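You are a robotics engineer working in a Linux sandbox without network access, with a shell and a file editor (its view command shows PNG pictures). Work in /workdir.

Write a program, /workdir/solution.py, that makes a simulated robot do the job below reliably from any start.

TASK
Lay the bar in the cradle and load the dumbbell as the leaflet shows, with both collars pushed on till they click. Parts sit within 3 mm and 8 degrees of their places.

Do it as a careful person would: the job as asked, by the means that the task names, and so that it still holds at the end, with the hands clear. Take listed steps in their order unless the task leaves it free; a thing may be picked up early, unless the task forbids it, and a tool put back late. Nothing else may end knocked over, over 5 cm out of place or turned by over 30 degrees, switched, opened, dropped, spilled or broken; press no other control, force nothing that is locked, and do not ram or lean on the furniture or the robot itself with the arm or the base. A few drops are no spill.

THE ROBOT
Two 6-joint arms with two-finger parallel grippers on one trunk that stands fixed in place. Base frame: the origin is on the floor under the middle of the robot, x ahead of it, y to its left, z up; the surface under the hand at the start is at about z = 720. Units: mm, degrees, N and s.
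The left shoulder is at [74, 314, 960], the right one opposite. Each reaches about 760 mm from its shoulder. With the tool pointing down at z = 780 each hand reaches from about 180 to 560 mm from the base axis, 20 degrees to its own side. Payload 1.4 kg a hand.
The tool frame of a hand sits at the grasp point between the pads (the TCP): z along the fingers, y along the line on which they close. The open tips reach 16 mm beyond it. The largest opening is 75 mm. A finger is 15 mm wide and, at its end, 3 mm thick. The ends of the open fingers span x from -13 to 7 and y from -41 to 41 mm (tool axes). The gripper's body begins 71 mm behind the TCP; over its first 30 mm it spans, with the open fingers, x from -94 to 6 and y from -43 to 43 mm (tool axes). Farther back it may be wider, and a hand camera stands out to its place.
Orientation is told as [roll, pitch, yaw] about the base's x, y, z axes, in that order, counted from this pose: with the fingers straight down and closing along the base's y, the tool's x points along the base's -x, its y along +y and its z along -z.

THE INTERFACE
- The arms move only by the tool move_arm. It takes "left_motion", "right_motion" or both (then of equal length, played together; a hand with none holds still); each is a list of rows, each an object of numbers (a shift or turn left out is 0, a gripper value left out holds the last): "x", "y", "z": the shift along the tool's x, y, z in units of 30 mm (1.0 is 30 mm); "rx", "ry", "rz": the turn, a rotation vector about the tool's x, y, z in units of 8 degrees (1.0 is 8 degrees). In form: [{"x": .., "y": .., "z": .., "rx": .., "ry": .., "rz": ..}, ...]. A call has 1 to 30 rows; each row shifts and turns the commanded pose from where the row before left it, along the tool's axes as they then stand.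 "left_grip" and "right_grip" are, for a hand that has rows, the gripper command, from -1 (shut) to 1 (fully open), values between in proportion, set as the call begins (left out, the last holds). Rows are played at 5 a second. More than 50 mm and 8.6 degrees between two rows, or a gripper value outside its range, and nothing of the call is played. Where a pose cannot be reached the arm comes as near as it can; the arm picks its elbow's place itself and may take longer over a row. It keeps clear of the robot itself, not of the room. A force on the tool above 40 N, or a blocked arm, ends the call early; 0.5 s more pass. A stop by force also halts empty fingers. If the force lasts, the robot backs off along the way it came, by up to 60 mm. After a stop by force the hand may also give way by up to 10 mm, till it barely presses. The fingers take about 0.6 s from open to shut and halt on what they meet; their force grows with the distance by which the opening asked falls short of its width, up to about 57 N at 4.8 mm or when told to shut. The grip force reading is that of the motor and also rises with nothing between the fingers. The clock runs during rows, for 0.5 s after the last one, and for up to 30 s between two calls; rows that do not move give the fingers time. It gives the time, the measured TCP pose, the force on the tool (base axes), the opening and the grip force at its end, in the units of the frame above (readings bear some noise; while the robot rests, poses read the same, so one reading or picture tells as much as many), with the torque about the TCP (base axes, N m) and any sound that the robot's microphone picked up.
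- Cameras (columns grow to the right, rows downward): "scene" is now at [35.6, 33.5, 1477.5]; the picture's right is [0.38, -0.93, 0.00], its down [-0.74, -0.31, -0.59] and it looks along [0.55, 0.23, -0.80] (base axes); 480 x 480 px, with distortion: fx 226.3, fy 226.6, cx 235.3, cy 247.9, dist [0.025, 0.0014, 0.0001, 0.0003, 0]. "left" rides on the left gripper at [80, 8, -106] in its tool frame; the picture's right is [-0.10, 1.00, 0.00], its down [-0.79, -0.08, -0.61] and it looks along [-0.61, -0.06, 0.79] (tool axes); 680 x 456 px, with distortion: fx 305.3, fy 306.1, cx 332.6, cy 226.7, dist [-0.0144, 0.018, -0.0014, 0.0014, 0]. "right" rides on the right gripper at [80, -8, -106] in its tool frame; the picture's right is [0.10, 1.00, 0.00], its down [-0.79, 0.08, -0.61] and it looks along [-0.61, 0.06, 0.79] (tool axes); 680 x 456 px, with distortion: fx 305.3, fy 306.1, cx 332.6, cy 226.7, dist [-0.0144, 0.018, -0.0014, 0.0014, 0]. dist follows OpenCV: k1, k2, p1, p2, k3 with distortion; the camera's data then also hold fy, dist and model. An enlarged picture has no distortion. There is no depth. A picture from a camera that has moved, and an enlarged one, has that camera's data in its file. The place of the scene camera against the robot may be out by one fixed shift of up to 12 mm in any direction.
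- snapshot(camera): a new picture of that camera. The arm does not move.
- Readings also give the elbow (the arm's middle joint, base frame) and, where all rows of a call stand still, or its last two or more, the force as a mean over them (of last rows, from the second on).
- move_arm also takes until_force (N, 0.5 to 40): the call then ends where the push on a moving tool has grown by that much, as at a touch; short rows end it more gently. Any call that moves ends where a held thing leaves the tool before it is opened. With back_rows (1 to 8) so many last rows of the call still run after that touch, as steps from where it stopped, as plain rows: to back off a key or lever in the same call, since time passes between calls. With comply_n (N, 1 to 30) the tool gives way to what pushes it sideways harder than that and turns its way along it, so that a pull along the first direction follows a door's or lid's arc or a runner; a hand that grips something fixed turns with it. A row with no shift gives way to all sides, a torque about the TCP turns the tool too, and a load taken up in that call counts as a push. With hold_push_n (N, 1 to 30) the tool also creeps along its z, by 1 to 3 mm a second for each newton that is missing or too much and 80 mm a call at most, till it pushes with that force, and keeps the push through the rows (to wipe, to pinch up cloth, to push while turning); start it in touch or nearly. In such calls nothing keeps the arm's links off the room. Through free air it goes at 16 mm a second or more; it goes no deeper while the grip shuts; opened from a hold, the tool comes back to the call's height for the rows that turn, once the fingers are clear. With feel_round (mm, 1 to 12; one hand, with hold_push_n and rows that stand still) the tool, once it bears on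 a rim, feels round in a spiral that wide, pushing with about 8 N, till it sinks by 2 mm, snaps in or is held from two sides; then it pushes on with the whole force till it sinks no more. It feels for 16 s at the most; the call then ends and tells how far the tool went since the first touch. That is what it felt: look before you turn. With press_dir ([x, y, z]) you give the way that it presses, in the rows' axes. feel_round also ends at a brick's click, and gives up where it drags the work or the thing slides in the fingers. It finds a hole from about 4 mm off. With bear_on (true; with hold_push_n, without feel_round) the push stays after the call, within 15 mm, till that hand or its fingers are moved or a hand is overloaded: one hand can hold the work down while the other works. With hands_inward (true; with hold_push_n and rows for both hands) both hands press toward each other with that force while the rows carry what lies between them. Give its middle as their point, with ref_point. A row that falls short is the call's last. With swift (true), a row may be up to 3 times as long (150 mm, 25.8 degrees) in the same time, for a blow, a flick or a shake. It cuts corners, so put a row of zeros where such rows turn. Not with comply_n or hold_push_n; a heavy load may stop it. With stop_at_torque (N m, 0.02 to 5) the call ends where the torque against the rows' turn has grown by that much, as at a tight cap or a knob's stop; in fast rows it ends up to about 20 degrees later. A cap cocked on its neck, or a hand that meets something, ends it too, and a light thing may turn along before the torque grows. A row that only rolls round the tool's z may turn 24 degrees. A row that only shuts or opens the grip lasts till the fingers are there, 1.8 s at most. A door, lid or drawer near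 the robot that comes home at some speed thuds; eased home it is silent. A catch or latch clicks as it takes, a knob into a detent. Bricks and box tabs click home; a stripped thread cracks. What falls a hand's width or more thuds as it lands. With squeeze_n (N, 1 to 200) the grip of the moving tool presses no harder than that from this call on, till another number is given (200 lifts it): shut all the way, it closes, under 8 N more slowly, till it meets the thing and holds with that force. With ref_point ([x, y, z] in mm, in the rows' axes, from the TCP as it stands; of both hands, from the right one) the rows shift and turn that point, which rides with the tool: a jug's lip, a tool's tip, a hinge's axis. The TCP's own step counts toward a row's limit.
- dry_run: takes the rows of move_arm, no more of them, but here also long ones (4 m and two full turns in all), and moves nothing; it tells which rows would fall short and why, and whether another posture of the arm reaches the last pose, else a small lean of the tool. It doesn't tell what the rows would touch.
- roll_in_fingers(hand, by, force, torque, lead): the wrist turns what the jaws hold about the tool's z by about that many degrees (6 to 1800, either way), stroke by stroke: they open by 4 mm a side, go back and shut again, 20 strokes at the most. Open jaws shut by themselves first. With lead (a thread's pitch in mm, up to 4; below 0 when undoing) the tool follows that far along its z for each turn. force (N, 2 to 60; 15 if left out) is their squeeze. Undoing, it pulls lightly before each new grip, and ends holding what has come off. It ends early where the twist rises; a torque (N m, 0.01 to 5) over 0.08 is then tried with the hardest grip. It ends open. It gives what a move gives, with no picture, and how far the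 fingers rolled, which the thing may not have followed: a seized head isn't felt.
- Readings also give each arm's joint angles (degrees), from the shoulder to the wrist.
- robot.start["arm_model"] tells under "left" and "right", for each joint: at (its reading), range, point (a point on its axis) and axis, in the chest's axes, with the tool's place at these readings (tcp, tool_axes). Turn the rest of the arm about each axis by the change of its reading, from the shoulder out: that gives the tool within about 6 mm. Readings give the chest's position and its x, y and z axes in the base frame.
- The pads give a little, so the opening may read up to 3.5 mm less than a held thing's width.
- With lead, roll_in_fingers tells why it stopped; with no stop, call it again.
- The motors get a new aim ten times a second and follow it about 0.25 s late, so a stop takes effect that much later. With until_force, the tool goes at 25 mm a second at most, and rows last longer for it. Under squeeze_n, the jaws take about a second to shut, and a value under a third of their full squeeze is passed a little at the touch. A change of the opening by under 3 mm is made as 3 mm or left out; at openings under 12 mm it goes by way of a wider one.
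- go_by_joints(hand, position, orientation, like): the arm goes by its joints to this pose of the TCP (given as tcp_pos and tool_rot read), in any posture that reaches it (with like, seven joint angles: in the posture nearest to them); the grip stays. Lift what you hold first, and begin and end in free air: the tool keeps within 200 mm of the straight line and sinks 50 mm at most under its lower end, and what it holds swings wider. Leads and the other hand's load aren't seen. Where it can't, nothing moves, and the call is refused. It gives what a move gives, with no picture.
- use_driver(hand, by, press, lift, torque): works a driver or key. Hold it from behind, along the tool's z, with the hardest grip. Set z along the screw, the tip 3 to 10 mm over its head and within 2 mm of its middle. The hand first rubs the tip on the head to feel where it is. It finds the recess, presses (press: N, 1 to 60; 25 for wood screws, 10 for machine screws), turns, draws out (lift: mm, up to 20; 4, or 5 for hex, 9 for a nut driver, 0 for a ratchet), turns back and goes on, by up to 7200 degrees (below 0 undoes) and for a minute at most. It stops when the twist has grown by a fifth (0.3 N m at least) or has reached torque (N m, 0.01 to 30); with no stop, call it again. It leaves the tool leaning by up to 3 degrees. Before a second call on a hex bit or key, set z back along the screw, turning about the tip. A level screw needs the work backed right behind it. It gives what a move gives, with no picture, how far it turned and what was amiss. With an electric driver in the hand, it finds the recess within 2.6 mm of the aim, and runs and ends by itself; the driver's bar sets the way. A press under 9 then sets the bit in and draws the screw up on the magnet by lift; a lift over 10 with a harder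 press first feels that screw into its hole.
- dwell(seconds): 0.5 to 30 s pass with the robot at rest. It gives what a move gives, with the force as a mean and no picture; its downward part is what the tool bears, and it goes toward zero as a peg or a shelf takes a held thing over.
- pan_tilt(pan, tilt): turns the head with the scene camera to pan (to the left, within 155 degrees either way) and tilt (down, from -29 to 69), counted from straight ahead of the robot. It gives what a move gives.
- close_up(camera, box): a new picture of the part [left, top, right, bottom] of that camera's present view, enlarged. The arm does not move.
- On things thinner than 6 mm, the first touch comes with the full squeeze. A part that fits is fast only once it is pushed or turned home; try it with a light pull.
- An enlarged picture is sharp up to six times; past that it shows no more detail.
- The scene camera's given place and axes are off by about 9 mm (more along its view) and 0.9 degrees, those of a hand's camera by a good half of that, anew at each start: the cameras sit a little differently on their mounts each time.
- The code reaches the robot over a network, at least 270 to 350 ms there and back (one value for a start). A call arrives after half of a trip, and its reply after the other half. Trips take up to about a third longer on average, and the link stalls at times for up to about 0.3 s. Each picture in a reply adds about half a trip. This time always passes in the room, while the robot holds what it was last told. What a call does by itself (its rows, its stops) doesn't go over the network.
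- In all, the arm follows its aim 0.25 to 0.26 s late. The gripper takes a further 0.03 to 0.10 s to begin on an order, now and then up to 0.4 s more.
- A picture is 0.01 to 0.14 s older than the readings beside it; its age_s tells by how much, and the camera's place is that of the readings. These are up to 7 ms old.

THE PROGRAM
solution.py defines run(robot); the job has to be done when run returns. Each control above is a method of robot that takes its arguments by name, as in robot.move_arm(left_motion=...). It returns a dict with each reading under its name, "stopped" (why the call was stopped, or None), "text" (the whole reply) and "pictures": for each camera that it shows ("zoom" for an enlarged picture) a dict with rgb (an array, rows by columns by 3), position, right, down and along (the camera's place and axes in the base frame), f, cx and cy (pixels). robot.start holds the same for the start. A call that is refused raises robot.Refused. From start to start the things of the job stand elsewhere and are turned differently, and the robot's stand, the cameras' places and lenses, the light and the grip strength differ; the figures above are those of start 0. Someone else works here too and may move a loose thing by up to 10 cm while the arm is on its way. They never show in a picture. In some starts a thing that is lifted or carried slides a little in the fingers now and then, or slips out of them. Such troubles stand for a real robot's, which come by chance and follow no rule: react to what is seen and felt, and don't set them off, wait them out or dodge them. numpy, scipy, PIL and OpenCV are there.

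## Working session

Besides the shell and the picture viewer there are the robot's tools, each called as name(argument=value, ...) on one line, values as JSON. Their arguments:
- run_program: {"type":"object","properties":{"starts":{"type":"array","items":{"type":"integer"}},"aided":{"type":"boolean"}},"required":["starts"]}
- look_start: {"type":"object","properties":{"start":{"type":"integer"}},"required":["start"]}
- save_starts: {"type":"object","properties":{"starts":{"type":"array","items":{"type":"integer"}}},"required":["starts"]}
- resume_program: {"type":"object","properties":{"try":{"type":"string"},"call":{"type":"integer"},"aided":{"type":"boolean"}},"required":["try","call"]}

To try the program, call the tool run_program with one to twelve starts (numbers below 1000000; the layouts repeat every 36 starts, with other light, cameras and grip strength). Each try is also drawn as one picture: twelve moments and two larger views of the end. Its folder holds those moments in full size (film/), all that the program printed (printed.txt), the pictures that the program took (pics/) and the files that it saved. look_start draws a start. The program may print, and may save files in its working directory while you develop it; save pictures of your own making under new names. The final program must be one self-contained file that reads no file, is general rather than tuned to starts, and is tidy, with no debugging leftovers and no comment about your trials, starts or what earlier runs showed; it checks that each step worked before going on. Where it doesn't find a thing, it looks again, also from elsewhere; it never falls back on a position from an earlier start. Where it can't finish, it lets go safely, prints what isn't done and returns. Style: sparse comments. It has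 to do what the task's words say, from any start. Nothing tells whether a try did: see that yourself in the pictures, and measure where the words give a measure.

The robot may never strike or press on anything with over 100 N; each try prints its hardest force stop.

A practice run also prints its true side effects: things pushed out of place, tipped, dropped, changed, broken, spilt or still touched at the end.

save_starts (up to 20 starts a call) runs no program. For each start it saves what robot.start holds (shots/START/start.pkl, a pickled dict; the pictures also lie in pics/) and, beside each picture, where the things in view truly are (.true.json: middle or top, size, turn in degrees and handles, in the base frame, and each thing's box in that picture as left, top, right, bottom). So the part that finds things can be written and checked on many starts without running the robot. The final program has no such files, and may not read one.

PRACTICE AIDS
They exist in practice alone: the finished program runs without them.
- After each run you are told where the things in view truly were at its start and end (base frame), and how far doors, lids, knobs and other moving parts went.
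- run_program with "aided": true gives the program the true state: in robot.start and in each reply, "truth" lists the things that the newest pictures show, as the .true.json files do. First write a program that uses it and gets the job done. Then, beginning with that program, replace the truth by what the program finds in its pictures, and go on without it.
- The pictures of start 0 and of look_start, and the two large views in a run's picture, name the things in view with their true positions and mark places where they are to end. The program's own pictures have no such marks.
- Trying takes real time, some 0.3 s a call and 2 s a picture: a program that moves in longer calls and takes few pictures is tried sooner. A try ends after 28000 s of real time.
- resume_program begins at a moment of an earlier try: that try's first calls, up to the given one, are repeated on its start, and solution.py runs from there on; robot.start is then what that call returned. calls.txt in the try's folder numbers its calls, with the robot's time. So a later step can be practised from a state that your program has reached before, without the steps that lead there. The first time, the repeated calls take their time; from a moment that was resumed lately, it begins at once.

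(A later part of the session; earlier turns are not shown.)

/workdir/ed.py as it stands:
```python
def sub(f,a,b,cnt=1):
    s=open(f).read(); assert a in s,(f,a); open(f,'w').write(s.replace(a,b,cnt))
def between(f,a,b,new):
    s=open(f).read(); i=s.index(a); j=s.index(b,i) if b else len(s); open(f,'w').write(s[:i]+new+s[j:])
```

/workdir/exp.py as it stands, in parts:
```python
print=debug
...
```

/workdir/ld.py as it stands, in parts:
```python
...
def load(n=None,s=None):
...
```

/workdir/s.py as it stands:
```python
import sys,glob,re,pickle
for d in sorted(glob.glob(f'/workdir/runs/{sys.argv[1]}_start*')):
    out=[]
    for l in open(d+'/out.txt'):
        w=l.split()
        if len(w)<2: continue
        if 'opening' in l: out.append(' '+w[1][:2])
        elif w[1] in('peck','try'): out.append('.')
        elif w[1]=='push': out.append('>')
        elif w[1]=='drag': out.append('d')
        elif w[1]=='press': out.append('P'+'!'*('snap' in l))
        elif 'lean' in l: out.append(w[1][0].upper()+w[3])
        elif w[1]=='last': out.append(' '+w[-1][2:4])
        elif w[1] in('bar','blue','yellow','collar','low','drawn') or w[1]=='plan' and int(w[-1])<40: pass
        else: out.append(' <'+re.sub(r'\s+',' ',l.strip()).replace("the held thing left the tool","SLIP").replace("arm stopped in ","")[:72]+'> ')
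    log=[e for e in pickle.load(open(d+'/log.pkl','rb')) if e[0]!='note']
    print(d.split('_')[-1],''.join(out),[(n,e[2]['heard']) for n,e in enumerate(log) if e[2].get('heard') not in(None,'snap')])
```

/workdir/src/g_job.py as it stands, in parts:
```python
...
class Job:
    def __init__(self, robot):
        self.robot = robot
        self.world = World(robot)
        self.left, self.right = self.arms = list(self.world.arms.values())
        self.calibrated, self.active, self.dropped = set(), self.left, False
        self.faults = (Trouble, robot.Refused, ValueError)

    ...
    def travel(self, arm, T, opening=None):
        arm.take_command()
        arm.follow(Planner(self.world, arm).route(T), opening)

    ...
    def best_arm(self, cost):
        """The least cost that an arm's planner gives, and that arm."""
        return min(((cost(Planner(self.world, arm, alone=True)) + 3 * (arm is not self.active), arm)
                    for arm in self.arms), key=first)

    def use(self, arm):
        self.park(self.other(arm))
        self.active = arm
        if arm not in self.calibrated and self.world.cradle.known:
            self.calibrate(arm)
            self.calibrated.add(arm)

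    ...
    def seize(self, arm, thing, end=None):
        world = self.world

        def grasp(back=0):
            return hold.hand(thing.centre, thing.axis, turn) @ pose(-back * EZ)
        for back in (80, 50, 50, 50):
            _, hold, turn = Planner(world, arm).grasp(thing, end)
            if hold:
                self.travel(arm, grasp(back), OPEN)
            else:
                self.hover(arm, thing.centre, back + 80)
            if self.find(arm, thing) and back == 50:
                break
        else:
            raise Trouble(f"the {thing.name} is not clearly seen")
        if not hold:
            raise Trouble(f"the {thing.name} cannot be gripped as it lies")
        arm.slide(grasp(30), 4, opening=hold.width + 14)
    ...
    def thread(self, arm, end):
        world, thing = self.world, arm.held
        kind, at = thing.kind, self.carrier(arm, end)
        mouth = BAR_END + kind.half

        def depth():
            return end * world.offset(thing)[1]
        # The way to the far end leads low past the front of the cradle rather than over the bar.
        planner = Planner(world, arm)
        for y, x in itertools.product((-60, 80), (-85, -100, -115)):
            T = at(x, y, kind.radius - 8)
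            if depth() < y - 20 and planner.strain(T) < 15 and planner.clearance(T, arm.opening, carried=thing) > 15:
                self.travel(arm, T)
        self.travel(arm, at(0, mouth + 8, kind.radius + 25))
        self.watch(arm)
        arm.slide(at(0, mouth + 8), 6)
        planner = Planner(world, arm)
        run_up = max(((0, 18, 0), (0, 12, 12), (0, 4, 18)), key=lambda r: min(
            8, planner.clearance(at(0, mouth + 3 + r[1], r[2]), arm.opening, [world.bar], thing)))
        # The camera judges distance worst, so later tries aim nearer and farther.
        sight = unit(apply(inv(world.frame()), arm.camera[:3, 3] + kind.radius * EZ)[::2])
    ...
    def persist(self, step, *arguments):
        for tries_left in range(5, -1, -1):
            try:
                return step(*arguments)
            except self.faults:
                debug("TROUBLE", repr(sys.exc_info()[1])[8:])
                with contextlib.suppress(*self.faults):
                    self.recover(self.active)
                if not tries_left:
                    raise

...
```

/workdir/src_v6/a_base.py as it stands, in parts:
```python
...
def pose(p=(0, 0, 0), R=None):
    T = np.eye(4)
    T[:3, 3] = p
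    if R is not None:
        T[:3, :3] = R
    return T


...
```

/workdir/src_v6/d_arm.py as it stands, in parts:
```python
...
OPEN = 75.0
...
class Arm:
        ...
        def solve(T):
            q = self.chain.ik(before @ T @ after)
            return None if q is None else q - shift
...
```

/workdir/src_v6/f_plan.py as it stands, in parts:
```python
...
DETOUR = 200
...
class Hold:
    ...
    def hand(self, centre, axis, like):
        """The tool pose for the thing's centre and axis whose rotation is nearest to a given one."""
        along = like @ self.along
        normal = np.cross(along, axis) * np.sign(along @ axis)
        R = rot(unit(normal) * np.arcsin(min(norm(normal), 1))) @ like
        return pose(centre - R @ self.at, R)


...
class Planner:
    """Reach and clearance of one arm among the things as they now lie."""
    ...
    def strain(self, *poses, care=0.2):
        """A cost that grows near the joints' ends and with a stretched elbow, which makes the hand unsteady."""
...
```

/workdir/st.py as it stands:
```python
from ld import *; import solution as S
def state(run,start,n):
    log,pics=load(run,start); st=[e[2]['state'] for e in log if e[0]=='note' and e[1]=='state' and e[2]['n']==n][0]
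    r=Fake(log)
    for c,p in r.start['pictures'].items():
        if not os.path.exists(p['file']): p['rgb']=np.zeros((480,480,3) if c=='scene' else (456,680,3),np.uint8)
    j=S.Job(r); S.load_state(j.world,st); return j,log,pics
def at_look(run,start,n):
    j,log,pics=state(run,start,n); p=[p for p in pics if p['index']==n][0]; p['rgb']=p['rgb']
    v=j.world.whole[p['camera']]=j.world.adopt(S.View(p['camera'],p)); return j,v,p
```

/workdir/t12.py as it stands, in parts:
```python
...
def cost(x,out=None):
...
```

run_program(starts=[204,216,218,219,223,224,228,229,232,233,234,239], aided=true)

```text
start 204: the program ran to its end; ended at 621 s after 243 calls; force stops 0; side effects: none; picture: runs/047_start204/film.png
truly, at the start (base frame, mm): dumbbell bar middle [480.0, 191.0, 745.0], turned -168.0 degrees; blue weight plate middle [528.0, 402.0, 778.0], turned -12.0 degrees; yellow weight plate middle [490.0, -44.0, 767.0], turned 169.0 degrees; blue weight plate middle [516.0, 344.0, 778.0], turned -12.0 degrees; yellow weight plate middle [478.0, -103.0, 767.0], turned 169.0 degrees; red collar middle [542.0, 461.0, 752.0], turned -12.0 degrees; red collar middle [461.0, -161.0, 752.0], turned -11.0 degrees; white rope tray middle [474.0, -445.0, 745.0], turned -90.0 degrees; blue wound rope middle [435.0, -656.0, 736.0], turned -2.0 degrees; plate rest middle [533.0, 402.0, 735.0], turned -102.0 degrees; orange wound rope middle [551.0, -300.0, 736.0], turned -92.0 degrees; bar rest middle [437.0, 182.0, 737.0], turned -114.0 degrees
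truly, at the end (base frame, mm): dumbbell bar middle [619.0, 141.0, 788.0], turned 90.0 degrees; blue weight plate middle [619.0, 214.0, 787.0], turned 0.0 degrees; yellow weight plate middle [619.0, 226.0, 787.0], turned 0.0 degrees; blue weight plate middle [619.0, 68.0, 787.0], turned 0.0 degrees; yellow weight plate middle [619.0, 55.0, 787.0], turned 0.0 degrees; red collar middle [619.0, 243.0, 788.0], turned 0.0 degrees; red collar middle [619.0, 38.0, 788.0], turned 0.0 degrees; blue wound rope middle [435.0, -656.0, 736.0], turned -2.0 degrees; white rope tray middle [474.0, -445.0, 745.0], turned -90.0 degrees

start 216: the program ran to its end; ended at 553 s after 225 calls; force stops 0; side effects: none; picture: runs/047_start216/film.png
truly, at the start (base frame, mm): dumbbell bar middle [465.0, 374.0, 741.0], turned 173.0 degrees; blue weight plate middle [402.0, 523.0, 778.0], turned -4.0 degrees; yellow weight plate middle [471.0, 27.0, 767.0], turned 170.0 degrees; blue weight plate middle [398.0, 463.0, 778.0], turned -4.0 degrees; yellow weight plate middle [460.0, -32.0, 767.0], turned 170.0 degrees; red collar middle [408.0, 582.0, 752.0], turned -4.0 degrees; red collar middle [444.0, -90.0, 752.0], turned -10.0 degrees; white rope tray middle [375.0, -345.0, 745.0], turned -90.0 degrees; blue wound rope middle [335.0, -556.0, 736.0], turned -2.0 degrees; plate rest middle [406.0, 522.0, 735.0], turned -94.0 degrees; orange wound rope middle [452.0, -200.0, 736.0], turned -92.0 degrees; white rope tray middle [570.0, -345.0, 745.0], turned -90.0 degrees; bar rest middle [349.0, 240.0, 737.0], turned -90.0 degrees; green wound rope middle [333.0, -747.0, 736.0], turned 177.0 degrees
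truly, at the end (base frame, mm): dumbbell bar middle [519.0, 240.0, 788.0], turned 90.0 degrees; blue weight plate middle [519.0, 313.0, 787.0], turned 0.0 degrees; yellow weight plate middle [519.0, 325.0, 787.0], turned 0.0 degrees; blue weight plate middle [519.0, 167.0, 787.0], turned 0.0 degrees; yellow weight plate middle [519.0, 154.0, 787.0], turned 0.0 degrees; red collar middle [519.0, 342.0, 788.0], turned 0.0 degrees; red collar middle [519.0, 137.0, 788.0], turned 0.0 degrees; blue wound rope middle [335.0, -556.0, 736.0], turned -2.0 degrees; plate rest middle [404.0, 522.0, 735.0], turned -93.0 degrees; green wound rope middle [333.0, -747.0, 736.0], turned 177.0 degrees; white rope tray middle [375.0, -345.0, 745.0], turned -90.0 degrees; bar rest middle [349.0, 240.0, 737.0], turned -90.0 degrees

start 218: the program ran to its end; ended at 599 s after 240 calls; force stops 0; side effects: none; picture: runs/047_start218/film.png
truly, at the start (base frame, mm): dumbbell bar middle [564.0, 184.0, 746.0], turned 171.0 degrees; blue weight plate middle [481.0, 387.0, 778.0], turned -4.0 degrees; yellow weight plate middle [494.0, 19.0, 767.0], turned 165.0 degrees; blue weight plate middle [477.0, 327.0, 778.0], turned -4.0 degrees; yellow weight plate middle [479.0, -39.0, 767.0], turned 165.0 degrees; red collar middle [487.0, 446.0, 752.0], turned -4.0 degrees; red collar middle [459.0, -96.0, 752.0], turned -15.0 degrees; plate rest middle [476.0, -38.0, 732.0], turned -105.0 degrees; bar rest middle [449.0, 190.0, 737.0], turned -90.0 degrees; orange wound rope middle [551.0, -250.0, 736.0], turned -92.0 degrees; white rope tray middle [474.0, -395.0, 745.0], turned -90.0 degrees; plate rest middle [485.0, 386.0, 735.0], turned -94.0 degrees
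truly, at the end (base frame, mm): dumbbell bar middle [619.0, 191.0, 788.0], turned 90.0 degrees; blue weight plate middle [620.0, 264.0, 787.0], turned 0.0 degrees; yellow weight plate middle [620.0, 276.0, 787.0], turned 0.0 degrees; blue weight plate middle [619.0, 118.0, 787.0], turned 0.0 degrees; yellow weight plate middle [619.0, 105.0, 787.0], turned 0.0 degrees; red collar middle [620.0, 293.0, 788.0], turned 0.0 degrees; red collar middle [619.0, 88.0, 788.0], turned 0.0 degrees; blue wound rope middle [435.0, -606.0, 736.0], turned -2.0 degrees; white rope tray middle [474.0, -395.0, 745.0], turned -90.0 degrees; plate rest middle [485.0, 386.0, 735.0], turned -94.0 degrees

start 219: the program ran to its end; ended at 291 s after 114 calls; force stops 0; side effects: none; picture: runs/047_start219/film.png
truly, at the start (base frame, mm): dumbbell bar middle [543.0, 5.0, 741.0], turned 173.0 degrees; blue weight plate middle [466.0, 318.0, 778.0], turned 16.0 degrees; yellow weight plate middle [472.0, -97.0, 767.0], turned -154.0 degrees; blue weight plate middle [482.0, 260.0, 778.0], turned 16.0 degrees; yellow weight plate middle [499.0, -151.0, 767.0], turned -154.0 degrees; red collar middle [452.0, 376.0, 752.0], turned 16.0 degrees; red collar middle [520.0, -207.0, 752.0], turned 26.0 degrees; bar rest middle [400.0, 140.0, 737.0], turned -90.0 degrees; orange wound rope middle [501.0, -300.0, 736.0], turned -92.0 degrees; plate rest middle [496.0, -152.0, 732.0], turned -64.0 degrees; white rope tray middle [424.0, -445.0, 745.0], turned -90.0 degrees; plate rest middle [470.0, 319.0, 735.0], turned -74.0 degrees; white rope tray middle [620.0, -445.0, 745.0], turned -90.0 degrees
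truly, at the end (base frame, mm): dumbbell bar middle [569.0, 140.0, 788.0], turned 90.0 degrees; blue weight plate middle [569.0, 213.0, 787.0], turned 0.0 degrees; yellow weight plate middle [472.0, -97.0, 767.0], turned -154.0 degrees; blue weight plate middle [570.0, 67.0, 787.0], turned 0.0 degrees; yellow weight plate middle [499.0, -151.0, 767.0], turned -154.0 degrees; red collar middle [451.0, 376.0, 752.0], turned 16.0 degrees; red collar middle [520.0, -207.0, 752.0], turned 26.0 degrees; blue wound rope middle [385.0, -656.0, 736.0], turned -2.0 degrees; white rope tray middle [424.0, -445.0, 745.0], turned -90.0 degrees

start 223: the program ran to its end; ended at 696 s after 263 calls; force stops 0; side effects: none; picture: runs/047_start223/film.png
truly, at the start (base frame, mm): dumbbell bar middle [416.0, 212.0, 741.0], turned -142.0 degrees; blue weight plate middle [290.0, 409.0, 778.0], turned -7.0 degrees; yellow weight plate middle [290.0, -83.0, 767.0], turned -141.0 degrees; blue weight plate middle [282.0, 350.0, 778.0], turned -7.0 degrees; yellow weight plate middle [328.0, -130.0, 767.0], turned -141.0 degrees; red collar middle [299.0, 468.0, 752.0], turned -7.0 degrees; red collar middle [361.0, -180.0, 752.0], turned 39.0 degrees; plate rest middle [325.0, -132.0, 732.0], turned -51.0 degrees; bar rest middle [299.0, 140.0, 737.0], turned -90.0 degrees; orange wound rope middle [402.0, -300.0, 736.0], turned -92.0 degrees; plate rest middle [294.0, 409.0, 735.0], turned -97.0 degrees; white rope tray middle [325.0, -445.0, 745.0], turned -90.0 degrees; leaflet middle [682.0, 203.0, 853.0], turned -86.0 degrees; white rope tray middle [520.0, -445.0, 745.0], turned -90.0 degrees
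truly, at the end (base frame, mm): dumbbell bar middle [470.0, 140.0, 788.0], turned 90.0 degrees; blue weight plate middle [470.0, 213.0, 787.0], turned 0.0 degrees; yellow weight plate middle [470.0, 225.0, 787.0], turned 0.0 degrees; blue weight plate middle [470.0, 67.0, 787.0], turned 0.0 degrees; yellow weight plate middle [470.0, 54.0, 787.0], turned 0.0 degrees; red collar middle [470.0, 242.0, 788.0], turned 0.0 degrees; red collar middle [469.0, 37.0, 788.0], turned 0.0 degrees; blue wound rope middle [285.0, -656.0, 736.0], turned -2.0 degrees; plate rest middle [293.0, 409.0, 735.0], turned -97.0 degrees; white rope tray middle [325.0, -445.0, 745.0], turned -90.0 degrees; green wound rope middle [283.0, -847.0, 736.0], turned 177.0 degrees; orange wound rope middle [402.0, -300.0, 736.0], turned -92.0 degrees

start 224: the program ran to its end; ended at 577 s after 228 calls; force stops 0; side effects: none; picture: runs/047_start224/film.png
truly, at the start (base frame, mm): dumbbell bar middle [459.0, 294.0, 741.0], turned 45.0 degrees; blue weight plate middle [462.0, 513.0, 778.0], turned -17.0 degrees; yellow weight plate middle [417.0, 92.0, 767.0], turned -152.0 degrees; blue weight plate middle [445.0, 455.0, 778.0], turned -17.0 degrees; yellow weight plate middle [446.0, 39.0, 767.0], turned -152.0 degrees; red collar middle [481.0, 570.0, 752.0], turned -17.0 degrees; red collar middle [469.0, -17.0, 752.0], turned 28.0 degrees; plate rest middle [443.0, 37.0, 732.0], turned -62.0 degrees; orange wound rope middle [451.0, -200.0, 736.0], turned -92.0 degrees; bar rest middle [349.0, 240.0, 737.0], turned -90.0 degrees; white rope tray middle [374.0, -345.0, 745.0], turned -90.0 degrees; plate rest middle [466.0, 512.0, 735.0], turned -107.0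 degrees
truly, at the end (base frame, mm): dumbbell bar middle [519.0, 239.0, 788.0], turned -90.0 degrees; blue weight plate middle [519.0, 312.0, 787.0], turned 0.0 degrees; yellow weight plate middle [519.0, 325.0, 787.0], turned 0.0 degrees; blue weight plate middle [519.0, 166.0, 787.0], turned 0.0 degrees; yellow weight plate middle [519.0, 154.0, 787.0], turned 0.0 degrees; red collar middle [519.0, 342.0, 788.0], turned 0.0 degrees; red collar middle [520.0, 136.0, 788.0], turned 0.0 degrees; blue wound rope middle [335.0, -556.0, 736.0], turned -2.0 degrees; green wound rope middle [332.0, -747.0, 736.0], turned 177.0 degrees; plate rest middle [464.0, 511.0, 735.0], turned -106.0 degrees; white rope tray middle [374.0, -345.0, 745.0], turned -90.0 degrees; bar rest middle [349.0, 240.0, 737.0], turned -90.0 degrees

start 228: the program ran to its end; ended at 569 s after 235 calls; force stops 0; side effects: none; picture: runs/047_start228/film.png
truly, at the start (base frame, mm): dumbbell bar middle [452.0, 125.0, 746.0], turned -7.0 degrees; blue weight plate middle [429.0, 382.0, 778.0], turned -36.0 degrees; yellow weight plate middle [506.0, -25.0, 767.0], turned 149.0 degrees; blue weight plate middle [394.0, 333.0, 778.0], turned -36.0 degrees; yellow weight plate middle [475.0, -77.0, 767.0], turned 149.0 degrees; red collar middle [466.0, 429.0, 752.0], turned -36.0 degrees; red collar middle [439.0, -125.0, 752.0], turned -31.0 degrees; plate rest middle [472.0, -75.0, 732.0], turned -121.0 degrees; plate rest middle [433.0, 379.0, 735.0], turned -126.0 degrees; orange wound rope middle [502.0, -300.0, 736.0], turned -92.0 degrees; bar rest middle [387.0, 138.0, 737.0], turned -89.0 degrees; white rope tray middle [425.0, -445.0, 745.0],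 turned -90.0 degrees
truly, at the end (base frame, mm): dumbbell bar middle [569.0, 140.0, 788.0], turned -90.0 degrees; blue weight plate middle [569.0, 213.0, 787.0], turned 0.0 degrees; yellow weight plate middle [569.0, 226.0, 787.0], turned 180.0 degrees; blue weight plate middle [569.0, 67.0, 787.0], turned 0.0 degrees; yellow weight plate middle [569.0, 55.0, 787.0], turned 0.0 degrees; red collar middle [569.0, 243.0, 788.0], turned 0.0 degrees; red collar middle [569.0, 38.0, 788.0], turned 0.0 degrees; blue wound rope middle [385.0, -656.0, 736.0], turned -2.0 degrees; white rope tray middle [425.0, -445.0, 745.0], turned -90.0 degrees; plate rest middle [432.0, 380.0, 735.0], turned -126.0 degrees

start 229: the program ran to its end; ended at 635 s after 253 calls; force stops 0; side effects: none; picture: runs/047_start229/film.png
truly, at the start (base frame, mm): dumbbell bar middle [471.0, 226.0, 741.0], turned -87.0 degrees; blue weight plate middle [524.0, 428.0, 778.0], turned 7.0 degrees; yellow weight plate middle [522.0, 41.0, 767.0], turned 165.0 degrees; blue weight plate middle [531.0, 368.0, 778.0], turned 7.0 degrees; yellow weight plate middle [506.0, -17.0, 767.0], turned 165.0 degrees; red collar middle [519.0, 488.0, 752.0], turned 7.0 degrees; red collar middle [485.0, -73.0, 752.0], turned -15.0 degrees; plate rest middle [503.0, -16.0, 732.0], turned -105.0 degrees; orange wound rope middle [502.0, -250.0, 736.0], turned -92.0 degrees; bar rest middle [399.0, 190.0, 737.0], turned -90.0 degrees; white rope tray middle [425.0, -395.0, 745.0], turned -90.0 degrees; plate rest middle [528.0, 428.0, 735.0], turned -83.0 degrees
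truly, at the end (base frame, mm): dumbbell bar middle [569.0, 190.0, 788.0], turned -90.0 degrees; blue weight plate middle [569.0, 263.0, 787.0], turned 0.0 degrees; yellow weight plate middle [569.0, 276.0, 787.0], turned -180.0 degrees; blue weight plate middle [569.0, 117.0, 787.0], turned 0.0 degrees; yellow weight plate middle [569.0, 105.0, 787.0], turned 0.0 degrees; red collar middle [569.0, 293.0, 788.0], turned 0.0 degrees; red collar middle [569.0, 87.0, 788.0], turned 0.0 degrees; blue wound rope middle [385.0, -606.0, 736.0], turned -2.0 degrees; white rope tray middle [425.0, -395.0, 745.0], turned -90.0 degrees; green wound rope middle [383.0, -797.0, 736.0], turned 177.0 degrees

start 232: the program ran to its end; ended at 621 s after 241 calls; force stops 0; side effects: none; picture: runs/047_start232/film.png
truly, at the start (base frame, mm): dumbbell bar middle [363.0, 114.0, 741.0], turned -97.0 degrees; blue weight plate middle [387.0, 376.0, 778.0], turned 1.0 degrees; yellow weight plate middle [424.0, -76.0, 767.0], turned 169.0 degrees; blue weight plate middle [387.0, 316.0, 778.0], turned 1.0 degrees; yellow weight plate middle [413.0, -135.0, 767.0], turned 169.0 degrees; red collar middle [388.0, 436.0, 752.0], turned 1.0 degrees; red collar middle [396.0, -192.0, 752.0], turned -11.0 degrees; plate rest middle [410.0, -134.0, 732.0], turned -101.0 degrees; plate rest middle [391.0, 376.0, 735.0], turned -90.0 degrees; orange wound rope middle [401.0, -350.0, 736.0], turned -92.0 degrees; white rope tray middle [324.0, -495.0, 745.0], turned -90.0 degrees; bar rest middle [300.0, 90.0, 737.0], turned -90.0 degrees; white rope tray middle [520.0, -495.0, 745.0], turned -90.0 degrees
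truly, at the end (base frame, mm): dumbbell bar middle [469.0, 90.0, 788.0], turned -90.0 degrees; blue weight plate middle [470.0, 163.0, 787.0], turned 0.0 degrees; yellow weight plate middle [470.0, 175.0, 787.0], turned 0.0 degrees; blue weight plate middle [469.0, 17.0, 787.0], turned 0.0 degrees; yellow weight plate middle [469.0, 4.0, 787.0], turned 0.0 degrees; red collar middle [470.0, 193.0, 788.0], turned 0.0 degrees; red collar middle [469.0, -13.0, 788.0], turned 0.0 degrees; white rope tray middle [324.0, -495.0, 745.0], turned -90.0 degrees; blue wound rope middle [285.0, -706.0, 736.0], turned -2.0 degrees; plate rest middle [391.0, 376.0, 735.0], turned -90.0 degrees; orange wound rope middle [401.0, -350.0, 736.0], turned -92.0 degrees; white rope tray middle [520.0, -495.0, 745.0], turned -90.0 degrees

start 233: the program ran to its end; ended at 572 s after 232 calls; force stops 0; side effects: none; picture: runs/047_start233/film.png
truly, at the start (base frame, mm): dumbbell bar middle [316.0, 206.0, 741.0], turned -36.0 degrees; blue weight plate middle [334.0, 406.0, 778.0], turned -11.0 degrees; yellow weight plate middle [446.0, -94.0, 767.0], turned 144.0 degrees; blue weight plate middle [323.0, 347.0, 778.0], turned -11.0 degrees; yellow weight plate middle [411.0, -143.0, 767.0], turned 144.0 degrees; red collar middle [348.0, 464.0, 752.0], turned -11.0 degrees; red collar middle [371.0, -189.0, 752.0], turned -36.0 degrees; plate rest middle [408.0, -141.0, 732.0], turned -126.0 degrees; orange wound rope middle [401.0, -300.0, 736.0], turned -92.0 degrees; bar rest middle [283.0, 140.0, 737.0], turned -91.0 degrees; white rope tray middle [324.0, -445.0, 745.0], turned -90.0 degrees; plate rest middle [339.0, 405.0, 735.0], turned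 -101.0 degrees; white rope tray middle [520.0, -445.0, 745.0], turned -90.0 degrees
truly, at the end (base frame, mm): dumbbell bar middle [469.0, 139.0, 788.0], turned -90.0 degrees; blue weight plate middle [469.0, 212.0, 787.0], turned 0.0 degrees; yellow weight plate middle [469.0, 225.0, 787.0], turned -180.0 degrees; blue weight plate middle [469.0, 66.0, 787.0], turned 0.0 degrees; yellow weight plate middle [469.0, 54.0, 787.0], turned -180.0 degrees; red collar middle [469.0, 242.0, 788.0], turned 0.0 degrees; red collar middle [469.0, 36.0, 788.0], turned 0.0 degrees; blue wound rope middle [285.0, -656.0, 736.0], turned -2.0 degrees; white rope tray middle [324.0, -445.0, 745.0], turned -90.0 degrees; plate rest middle [339.0, 405.0, 735.0], turned -101.0 degrees; green wound rope middle [282.0, -847.0, 736.0], turned 177.0 degrees; orange wound rope middle [401.0, -300.0, 736.0], turned -92.0 degrees

start 234: the program ran to its end; ended at 649 s after 251 calls; force stops 0; side effects: none; picture: runs/047_start234/film.png
truly, at the start (base frame, mm): dumbbell bar middle [405.0, -33.0, 741.0], turned -32.0 degrees; blue weight plate middle [449.0, 276.0, 778.0], turned 21.0 degrees; yellow weight plate middle [331.0, -155.0, 767.0], turned 172.0 degrees; blue weight plate middle [470.0, 220.0, 778.0], turned 21.0 degrees; yellow weight plate middle [322.0, -215.0, 767.0], turned 172.0 degrees; red collar middle [429.0, 333.0, 752.0], turned 21.0 degrees; red collar middle [308.0, -273.0, 752.0], turned -8.0 degrees; plate rest middle [319.0, -214.0, 732.0], turned -98.0 degrees; orange wound rope middle [402.0, -400.0, 736.0], turned -92.0 degrees; plate rest middle [452.0, 278.0, 735.0], turned -69.0 degrees; white rope tray middle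 [325.0, -545.0, 745.0], turned -90.0 degrees; bar rest middle [299.0, 40.0, 737.0], turned -90.0 degrees; white rope tray middle [520.0, -545.0, 745.0], turned -90.0 degrees
truly, at the end (base frame, mm): dumbbell bar middle [469.0, 40.0, 788.0], turned -90.0 degrees; blue weight plate middle [469.0, 113.0, 787.0], turned 0.0 degrees; yellow weight plate middle [469.0, 125.0, 787.0], turned -180.0 degrees; blue weight plate middle [469.0, -33.0, 787.0], turned 0.0 degrees; yellow weight plate middle [470.0, -46.0, 787.0], turned 0.0 degrees; red collar middle [469.0, 143.0, 788.0], turned 0.0 degrees; red collar middle [470.0, -63.0, 788.0], turned 0.0 degrees; white rope tray middle [325.0, -545.0, 745.0], turned -90.0 degrees; blue wound rope middle [285.0, -756.0, 736.0], turned -2.0 degrees; orange wound rope middle [402.0, -400.0, 736.0], turned -92.0 degrees; white rope tray middle [520.0, -545.0, 745.0], turned -90.0 degrees

start 239: the program ran to its end; ended at 646 s after 249 calls; force stops 0; side effects: none; picture: runs/047_start239/film.png
truly, at the start (base frame, mm): dumbbell bar middle [365.0, 126.0, 745.0], turned 37.0 degrees; blue weight plate middle [491.0, 339.0, 778.0], turned -36.0 degrees; yellow weight plate middle [485.0, -134.0, 767.0], turned -173.0 degrees; blue weight plate middle [456.0, 291.0, 778.0], turned -36.0 degrees; yellow weight plate middle [492.0, -194.0, 767.0], turned -173.0 degrees; red collar middle [528.0, 387.0, 752.0], turned -36.0 degrees; red collar middle [494.0, -254.0, 752.0], turned 7.0 degrees; plate rest middle [494.0, 337.0, 735.0], turned -126.0 degrees; plate rest middle [489.0, -194.0, 732.0], turned -83.0 degrees; orange wound rope middle [451.0, -350.0, 736.0], turned -92.0 degrees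; bar rest middle [338.0, 107.0, 737.0], turned -86.0 degrees; white rope tray middle [374.0, -495.0, 745.0], turned -90.0 degrees
truly, at the end (base frame, mm): dumbbell bar middle [519.0, 89.0, 788.0], turned -90.0 degrees; blue weight plate middle [519.0, 162.0, 787.0], turned 0.0 degrees; yellow weight plate middle [519.0, 175.0, 787.0], turned -180.0 degrees; blue weight plate middle [519.0, 16.0, 787.0], turned 0.0 degrees; yellow weight plate middle [519.0, 3.0, 787.0], turned 0.0 degrees; red collar middle [519.0, 192.0, 788.0], turned 0.0 degrees; red collar middle [519.0, -14.0, 788.0], turned 0.0 degrees; white rope tray middle [374.0, -495.0, 745.0], turned -90.0 degrees; blue wound rope middle [335.0, -706.0, 736.0], turned -2.0 degrees; orange wound rope middle [451.0, -350.0, 736.0], turned -92.0 degrees
```

```bash
cd /workdir && python3 s.py 047
```

```text
start204  baL35. blL50..> blL35.> yeL40.>P yeL55.>P coR40..>P! coL30.>P! 84 96 97 94 98 0 0 89 []
start216  baL25. blL25.> blL25.> yeL25.>P yeL25.>P coL25.>P! coL25.>P! 81 96 89 98 84 99 98 81 []
start218  baL31. blL40.> blL30.> yeL35.>P yeL45.>P coL30.>P! coL50..>P! 84 93 0 0 86 0 96 88 []
start219  baL25. bl <46 TROUBLE 'the left row 7 (left hand): SLIP; the commanded pose is now >  <53 spot blue plate True [-79.6 121.7 -9.7] [-0.27 0.96 -0. ] True>  blL40.> blL25.> <104 TROUBLE 'the left arm cannot reach [ 405. -131. 839.]')>  <105 TROUBLE 'the left arm cannot reach [ 405. -131. 839.]')>  <106 TROUBLE 'the left arm cannot reach [ 405. -131. 839.]')>  <107 TROUBLE 'the left arm cannot reach [ 405. -131. 839.]')>  <108 TROUBLE 'the left arm cannot reach [ 405. -131. 839.]')>  <109 TROUBLE 'the left arm cannot reach [ 405. -131. 839.]')>  <110 The job cannot be finished: the left arm cannot reach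 [ 405. -131. 8>  86 97 84 90 <114 Not done: a yellow plate is not seen in its place.>  <114 Not done: a yellow plate is not seen in its place.>  <114 Not done: a collar is not seen in its place.>  <114 Not done: a collar is not seen in its place.>  <114 Not done: fewer than two collars were heard to click.>  []
start223  baL25.. blL30.> blL25.> yeL25.>P yeR35..>P coR24.>P! coL25.>P! 88 95 95 96 0 94 98 88 []
start224  baL25. blL25.> blL25.> yeL25.>P yeL25.>P coR40..>P! coL25.>P! 80 98 97 96 99 94 98 90 []
start228  baL30.. blL40..> blL25.> yeL25.>P yeL40.>P coL45.>P! coL25.>P! 89 99 91 92 97 0 0 93 []
start229  baL25. yedddddd <54 room 6.4934129931668>  blL35.> blL25..> yeL25.>P yeL40 <162 unseen> .>P coL40.>P! coL25.>P! 86 97 98 98 98 0 98 82 []
start232  baL25. blL35.> blL25.> yeL25.>P yeL35.>P coR25.>P! coL25.>>>P! 87 96 91 87 0 0 0 88 []
start233  baL25.. blL30.> blL25.> yeL25.>P yeL30.>P coL25.>>>P! coR25.>P! 87 99 92 88 99 0 0 91 []
start234  baL25 <33 unseen> .. blL40.> blL25.> yeL25.>P yeR25.>P coL25.>P! coR25.>P! 88 94 99 0 0 0 0 87 []
start239  baL25.. blL40..> blL25.> yeL25.>P yeR35.>P coL25.>>>P! coR25.>P! 82 97 88 0 0 0 0 95 []
```

```bash
cd /workdir && awk '$1>=95' runs/047_start219/out.txt | head -8; cat > t41.py <<'E'
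from st import *
log,_=load(47,219); ns=[e[2]['n'] for e in log if e[0]=='note' and e[1]=='state']
j,log,pics=state(47,219,[n for n in ns if n<=104][-1]); w=j.world
for t in w.parts[S.YELLOW]:
    for a in j.arms:
        for end in (1,-1,None):
            p=S.Planner(w,a,alone=True); c,h,R=p.grasp(t,end)
            if h:
                T=h.hand(t.centre,t.axis,R); print(t.centre,a.side,end,round(c,1),h.at,R[:,2],[round(p.strain(T@S.pose(-b*S.EZ)),1) for b in (0,50,65,80)],np.degrees(p.solve(T@S.pose(-50*S.EZ))))
            else: print(t.centre,a.side,end,c)
E
python3 t41.py
```

```text
99   try [  0.3 129.4   1.6] [ -0.  116.   -0.2]
100   push 0.5 [-0.7 72.8 -0.7]
104 blue plate [-0.4 73.1 -0.4]
104 plan left 1 28
104 TROUBLE 'the left arm cannot reach [ 405. -131.  839.]')
105 plan left 1 28
105 TROUBLE 'the left arm cannot reach [ 405. -131.  839.]')
106 plan left 1 28
[ 495.34 -152.69  766.82] left 1 inf
[ 495.34 -152.69  766.82] left -1 inf
[ 495.34 -152.69  766.82] left None inf
[ 495.34 -152.69  766.82] right 1 inf
[ 495.34 -152.69  766.82] right -1 2.7 [-2.  0. 35.] [ 0.23  0.13 -0.97] [0.0, 0.0, 0.0, np.float64(0.0)] [ 17.99  36.66  85.52  43.11  87.01 -10.22]
[ 495.34 -152.69  766.82] right None 0.3 [-2.  0. 35.] [ 0.23  0.13 -0.97] [0.0, 0.0, 0.0, np.float64(0.0)] [ 17.99  36.66  85.52  43.11  87.01 -10.22]
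[468.1  -99.   767.04] left 1 21.6 [25.  0. 18.] [ 0.45  0.22 -0.87] [np.float64(8.2), np.float64(15.4), inf, inf] [ 63.44  78.23  25.93  73.02 120.78 -88.96]
[468.1  -99.   767.04] left -1 23.3 [25.  0. 18.] [ 0.45  0.22 -0.87] [np.float64(8.2), np.float64(15.4), inf, inf] [ 63.44  78.23  25.93  73.02 120.78 -88.96]
[468.1  -99.   767.04] left None 21.5 [25.  0. 18.] [ 0.45  0.22 -0.87] [np.float64(8.2), np.float64(15.4), inf, inf] [ 63.44  78.23  25.93  73.02 120.78 -88.96]
[468.1  -99.   767.04] right 1 inf
[468.1  -99.   767.04] right -1 2.6 [-2.  0. 35.] [ 0.16  0.08 -0.98] [np.float64(0.0), np.float64(0.1), np.float64(0.1), np.float64(0.1)] [26.29 41.64 76.47 51.89 90.04 -0.48]
[468.1  -99.   767.04] right None 0.2 [-2.  0. 35.] [ 0.16  0.08 -0.98] [np.float64(0.0), np.float64(0.1), np.float64(0.1), np.float64(0.1)] [26.29 41.64 76.47 51.89 90.04 -0.48]
```

```bash
cd /workdir && python3 - <<'E'
from ed import *
sub('src/g_job.py','''            _, hold, turn = Planner(world, arm).grasp(thing, end)
            if hold:
                self.travel(arm, grasp(back), OPEN)
''','''            planner = Planner(world, arm)
            _, hold, turn = planner.grasp(thing, end)
            if hold:
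                self.travel(arm, grasp(back if planner.strain(grasp(back)) < 15 else 50), OPEN)
''')
between('src/g_job.py','''        """The least cost that an arm's planner gives''','''    def use(''','''        """The least cost that an arm's planner gives, and that arm. One that keeps failing makes way."""
        costs = [(cost(Planner(self.world, arm, alone=True)) + 3 * (arm is not self.active), arm) for arm in self.arms]
        return min(costs, key=lambda pair: pair[0] + 0.6 * DETOUR * max(0, self.failed.count(pair[1]) - 1))

''')
sub('src/g_job.py','self.calibrated, self.active, self.dropped = set(), self.left, False','self.calibrated, self.active, self.failed, self.dropped = set(), self.left, [], False')
sub('src/g_job.py','''        for tries_left in range(5, -1, -1):
            try:
                return step(*arguments)
            except self.faults:
''','''        self.failed = []
        while True:
            try:
                return step(*arguments)
            except self.faults:
                self.failed.append(self.active)
''')
sub('src/g_job.py','if not tries_left:','if len(self.failed) > 6:')
E
./build.sh; cat smoke.py; cat shots/0/pics/000_scene.true.json | python3 -c "
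import json,sys
for t in json.load(sys.stdin)['things']: print({k:v for k,v in t.items() if k not in ('box','handles')})" | cut -c1-200 | head -20
```

```text
import os; from ld import *; import solution as S
log,pics=load(23,11); calls=[e for e in log if e[0]!='note'][:22]
class R:
    Refused=KeyError; start=calls[0][2]; i=0
    def __getattr__(s,name):
        def g(**kw):
            s.i+=1; k=[i for i,c in enumerate(calls) if c[0]==name]
            if not k: raise SystemExit(f'smoke ok to {s.i}')
            return calls.pop(k[0])[2]
        return g
os.chdir('tmp'); S.run(R()); print(open('out.txt').read())
{'name': 'dumbbell bar', 'centre': [466.0, 374.0, 741.0], 'size': [184.0, 42.0, 42.0], 'yaw': 173.0, 'tilt': 0, 'foot_top_z': [720.0, 762.0]}
{'name': 'blue weight plate', 'centre': [402.0, 522.0, 778.0], 'size': [96.0, 96.0, 14.0], 'yaw': -4.0, 'tilt': 90, 'foot_top_z': [726.0, 830.0]}
{'name': 'yellow weight plate', 'centre': [471.0, 27.0, 767.0], 'size': [74.0, 74.0, 11.0], 'yaw': 170.0, 'tilt': 90, 'foot_top_z': [727.0, 807.0]}
{'name': 'blue weight plate', 'centre': [398.0, 463.0, 778.0], 'size': [96.0, 96.0, 14.0], 'yaw': -4.0, 'tilt': 90, 'foot_top_z': [726.0, 830.0]}
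{'name': 'yellow weight plate', 'centre': [460.0, -32.0, 767.0], 'size': [74.0, 74.0, 11.0], 'yaw': 170.0, 'tilt': 90, 'foot_top_z': [727.0, 807.0]}
{'name': 'red collar', 'centre': [408.0, 582.0, 752.0], 'size': [44.0, 44.0, 22.0], 'yaw': -4.0, 'tilt': 90, 'foot_top_z': [728.0, 776.0]}
{'name': 'red collar', 'centre': [444.0, -90.0, 752.0], 'size': [44.0, 44.0, 22.0], 'yaw': -10.0, 'tilt': 90, 'foot_top_z': [728.0, 776.0]}
{'name': 'white rope tray', 'centre': [374.0, -345.0, 745.0], 'size': [158.0, 169.0, 50.0], 'yaw': -90.0, 'tilt': 0, 'foot_top_z': [720.0, 770.0]}
{'name': 'blue wound rope', 'centre': [335.0, -556.0, 736.0], 'size': [57.0, 144.0, 33.0], 'yaw': -2.0, 'tilt': 0, 'foot_top_z': [720.0, 753.0]}
{'name': 'plate rest', 'centre': [406.0, 522.0, 735.0], 'size': [176.0, 100.0, 29.0], 'yaw': -94.0, 'tilt': 0, 'foot_top_z': [720.0, 749.0]}
{'name': 'orange wound rope', 'centre': [451.0, -200.0, 736.0], 'size': [57.0, 144.0, 33.0], 'yaw': -92.0, 'tilt': 0, 'foot_top_z': [720.0, 753.0]}
{'name': 'white rope tray', 'centre': [570.0, -345.0, 745.0], 'size': [158.0, 169.0, 50.0], 'yaw': -90.0, 'tilt': 0, 'foot_top_z': [720.0, 770.0]}
{'name': 'green wound rope', 'centre': [332.0, -747.0, 736.0], 'size': [57.0, 144.0, 33.0], 'yaw': 177.0, 'tilt': 0, 'foot_top_z': [720.0, 753.0]}
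{'name': 'bar rest', 'centre': [350.0, 240.0, 737.0], 'size': [110.0, 52.0, 34.0], 'yaw': -90.0, 'tilt': 0, 'foot_top_z': [720.0, 754.0]}
```

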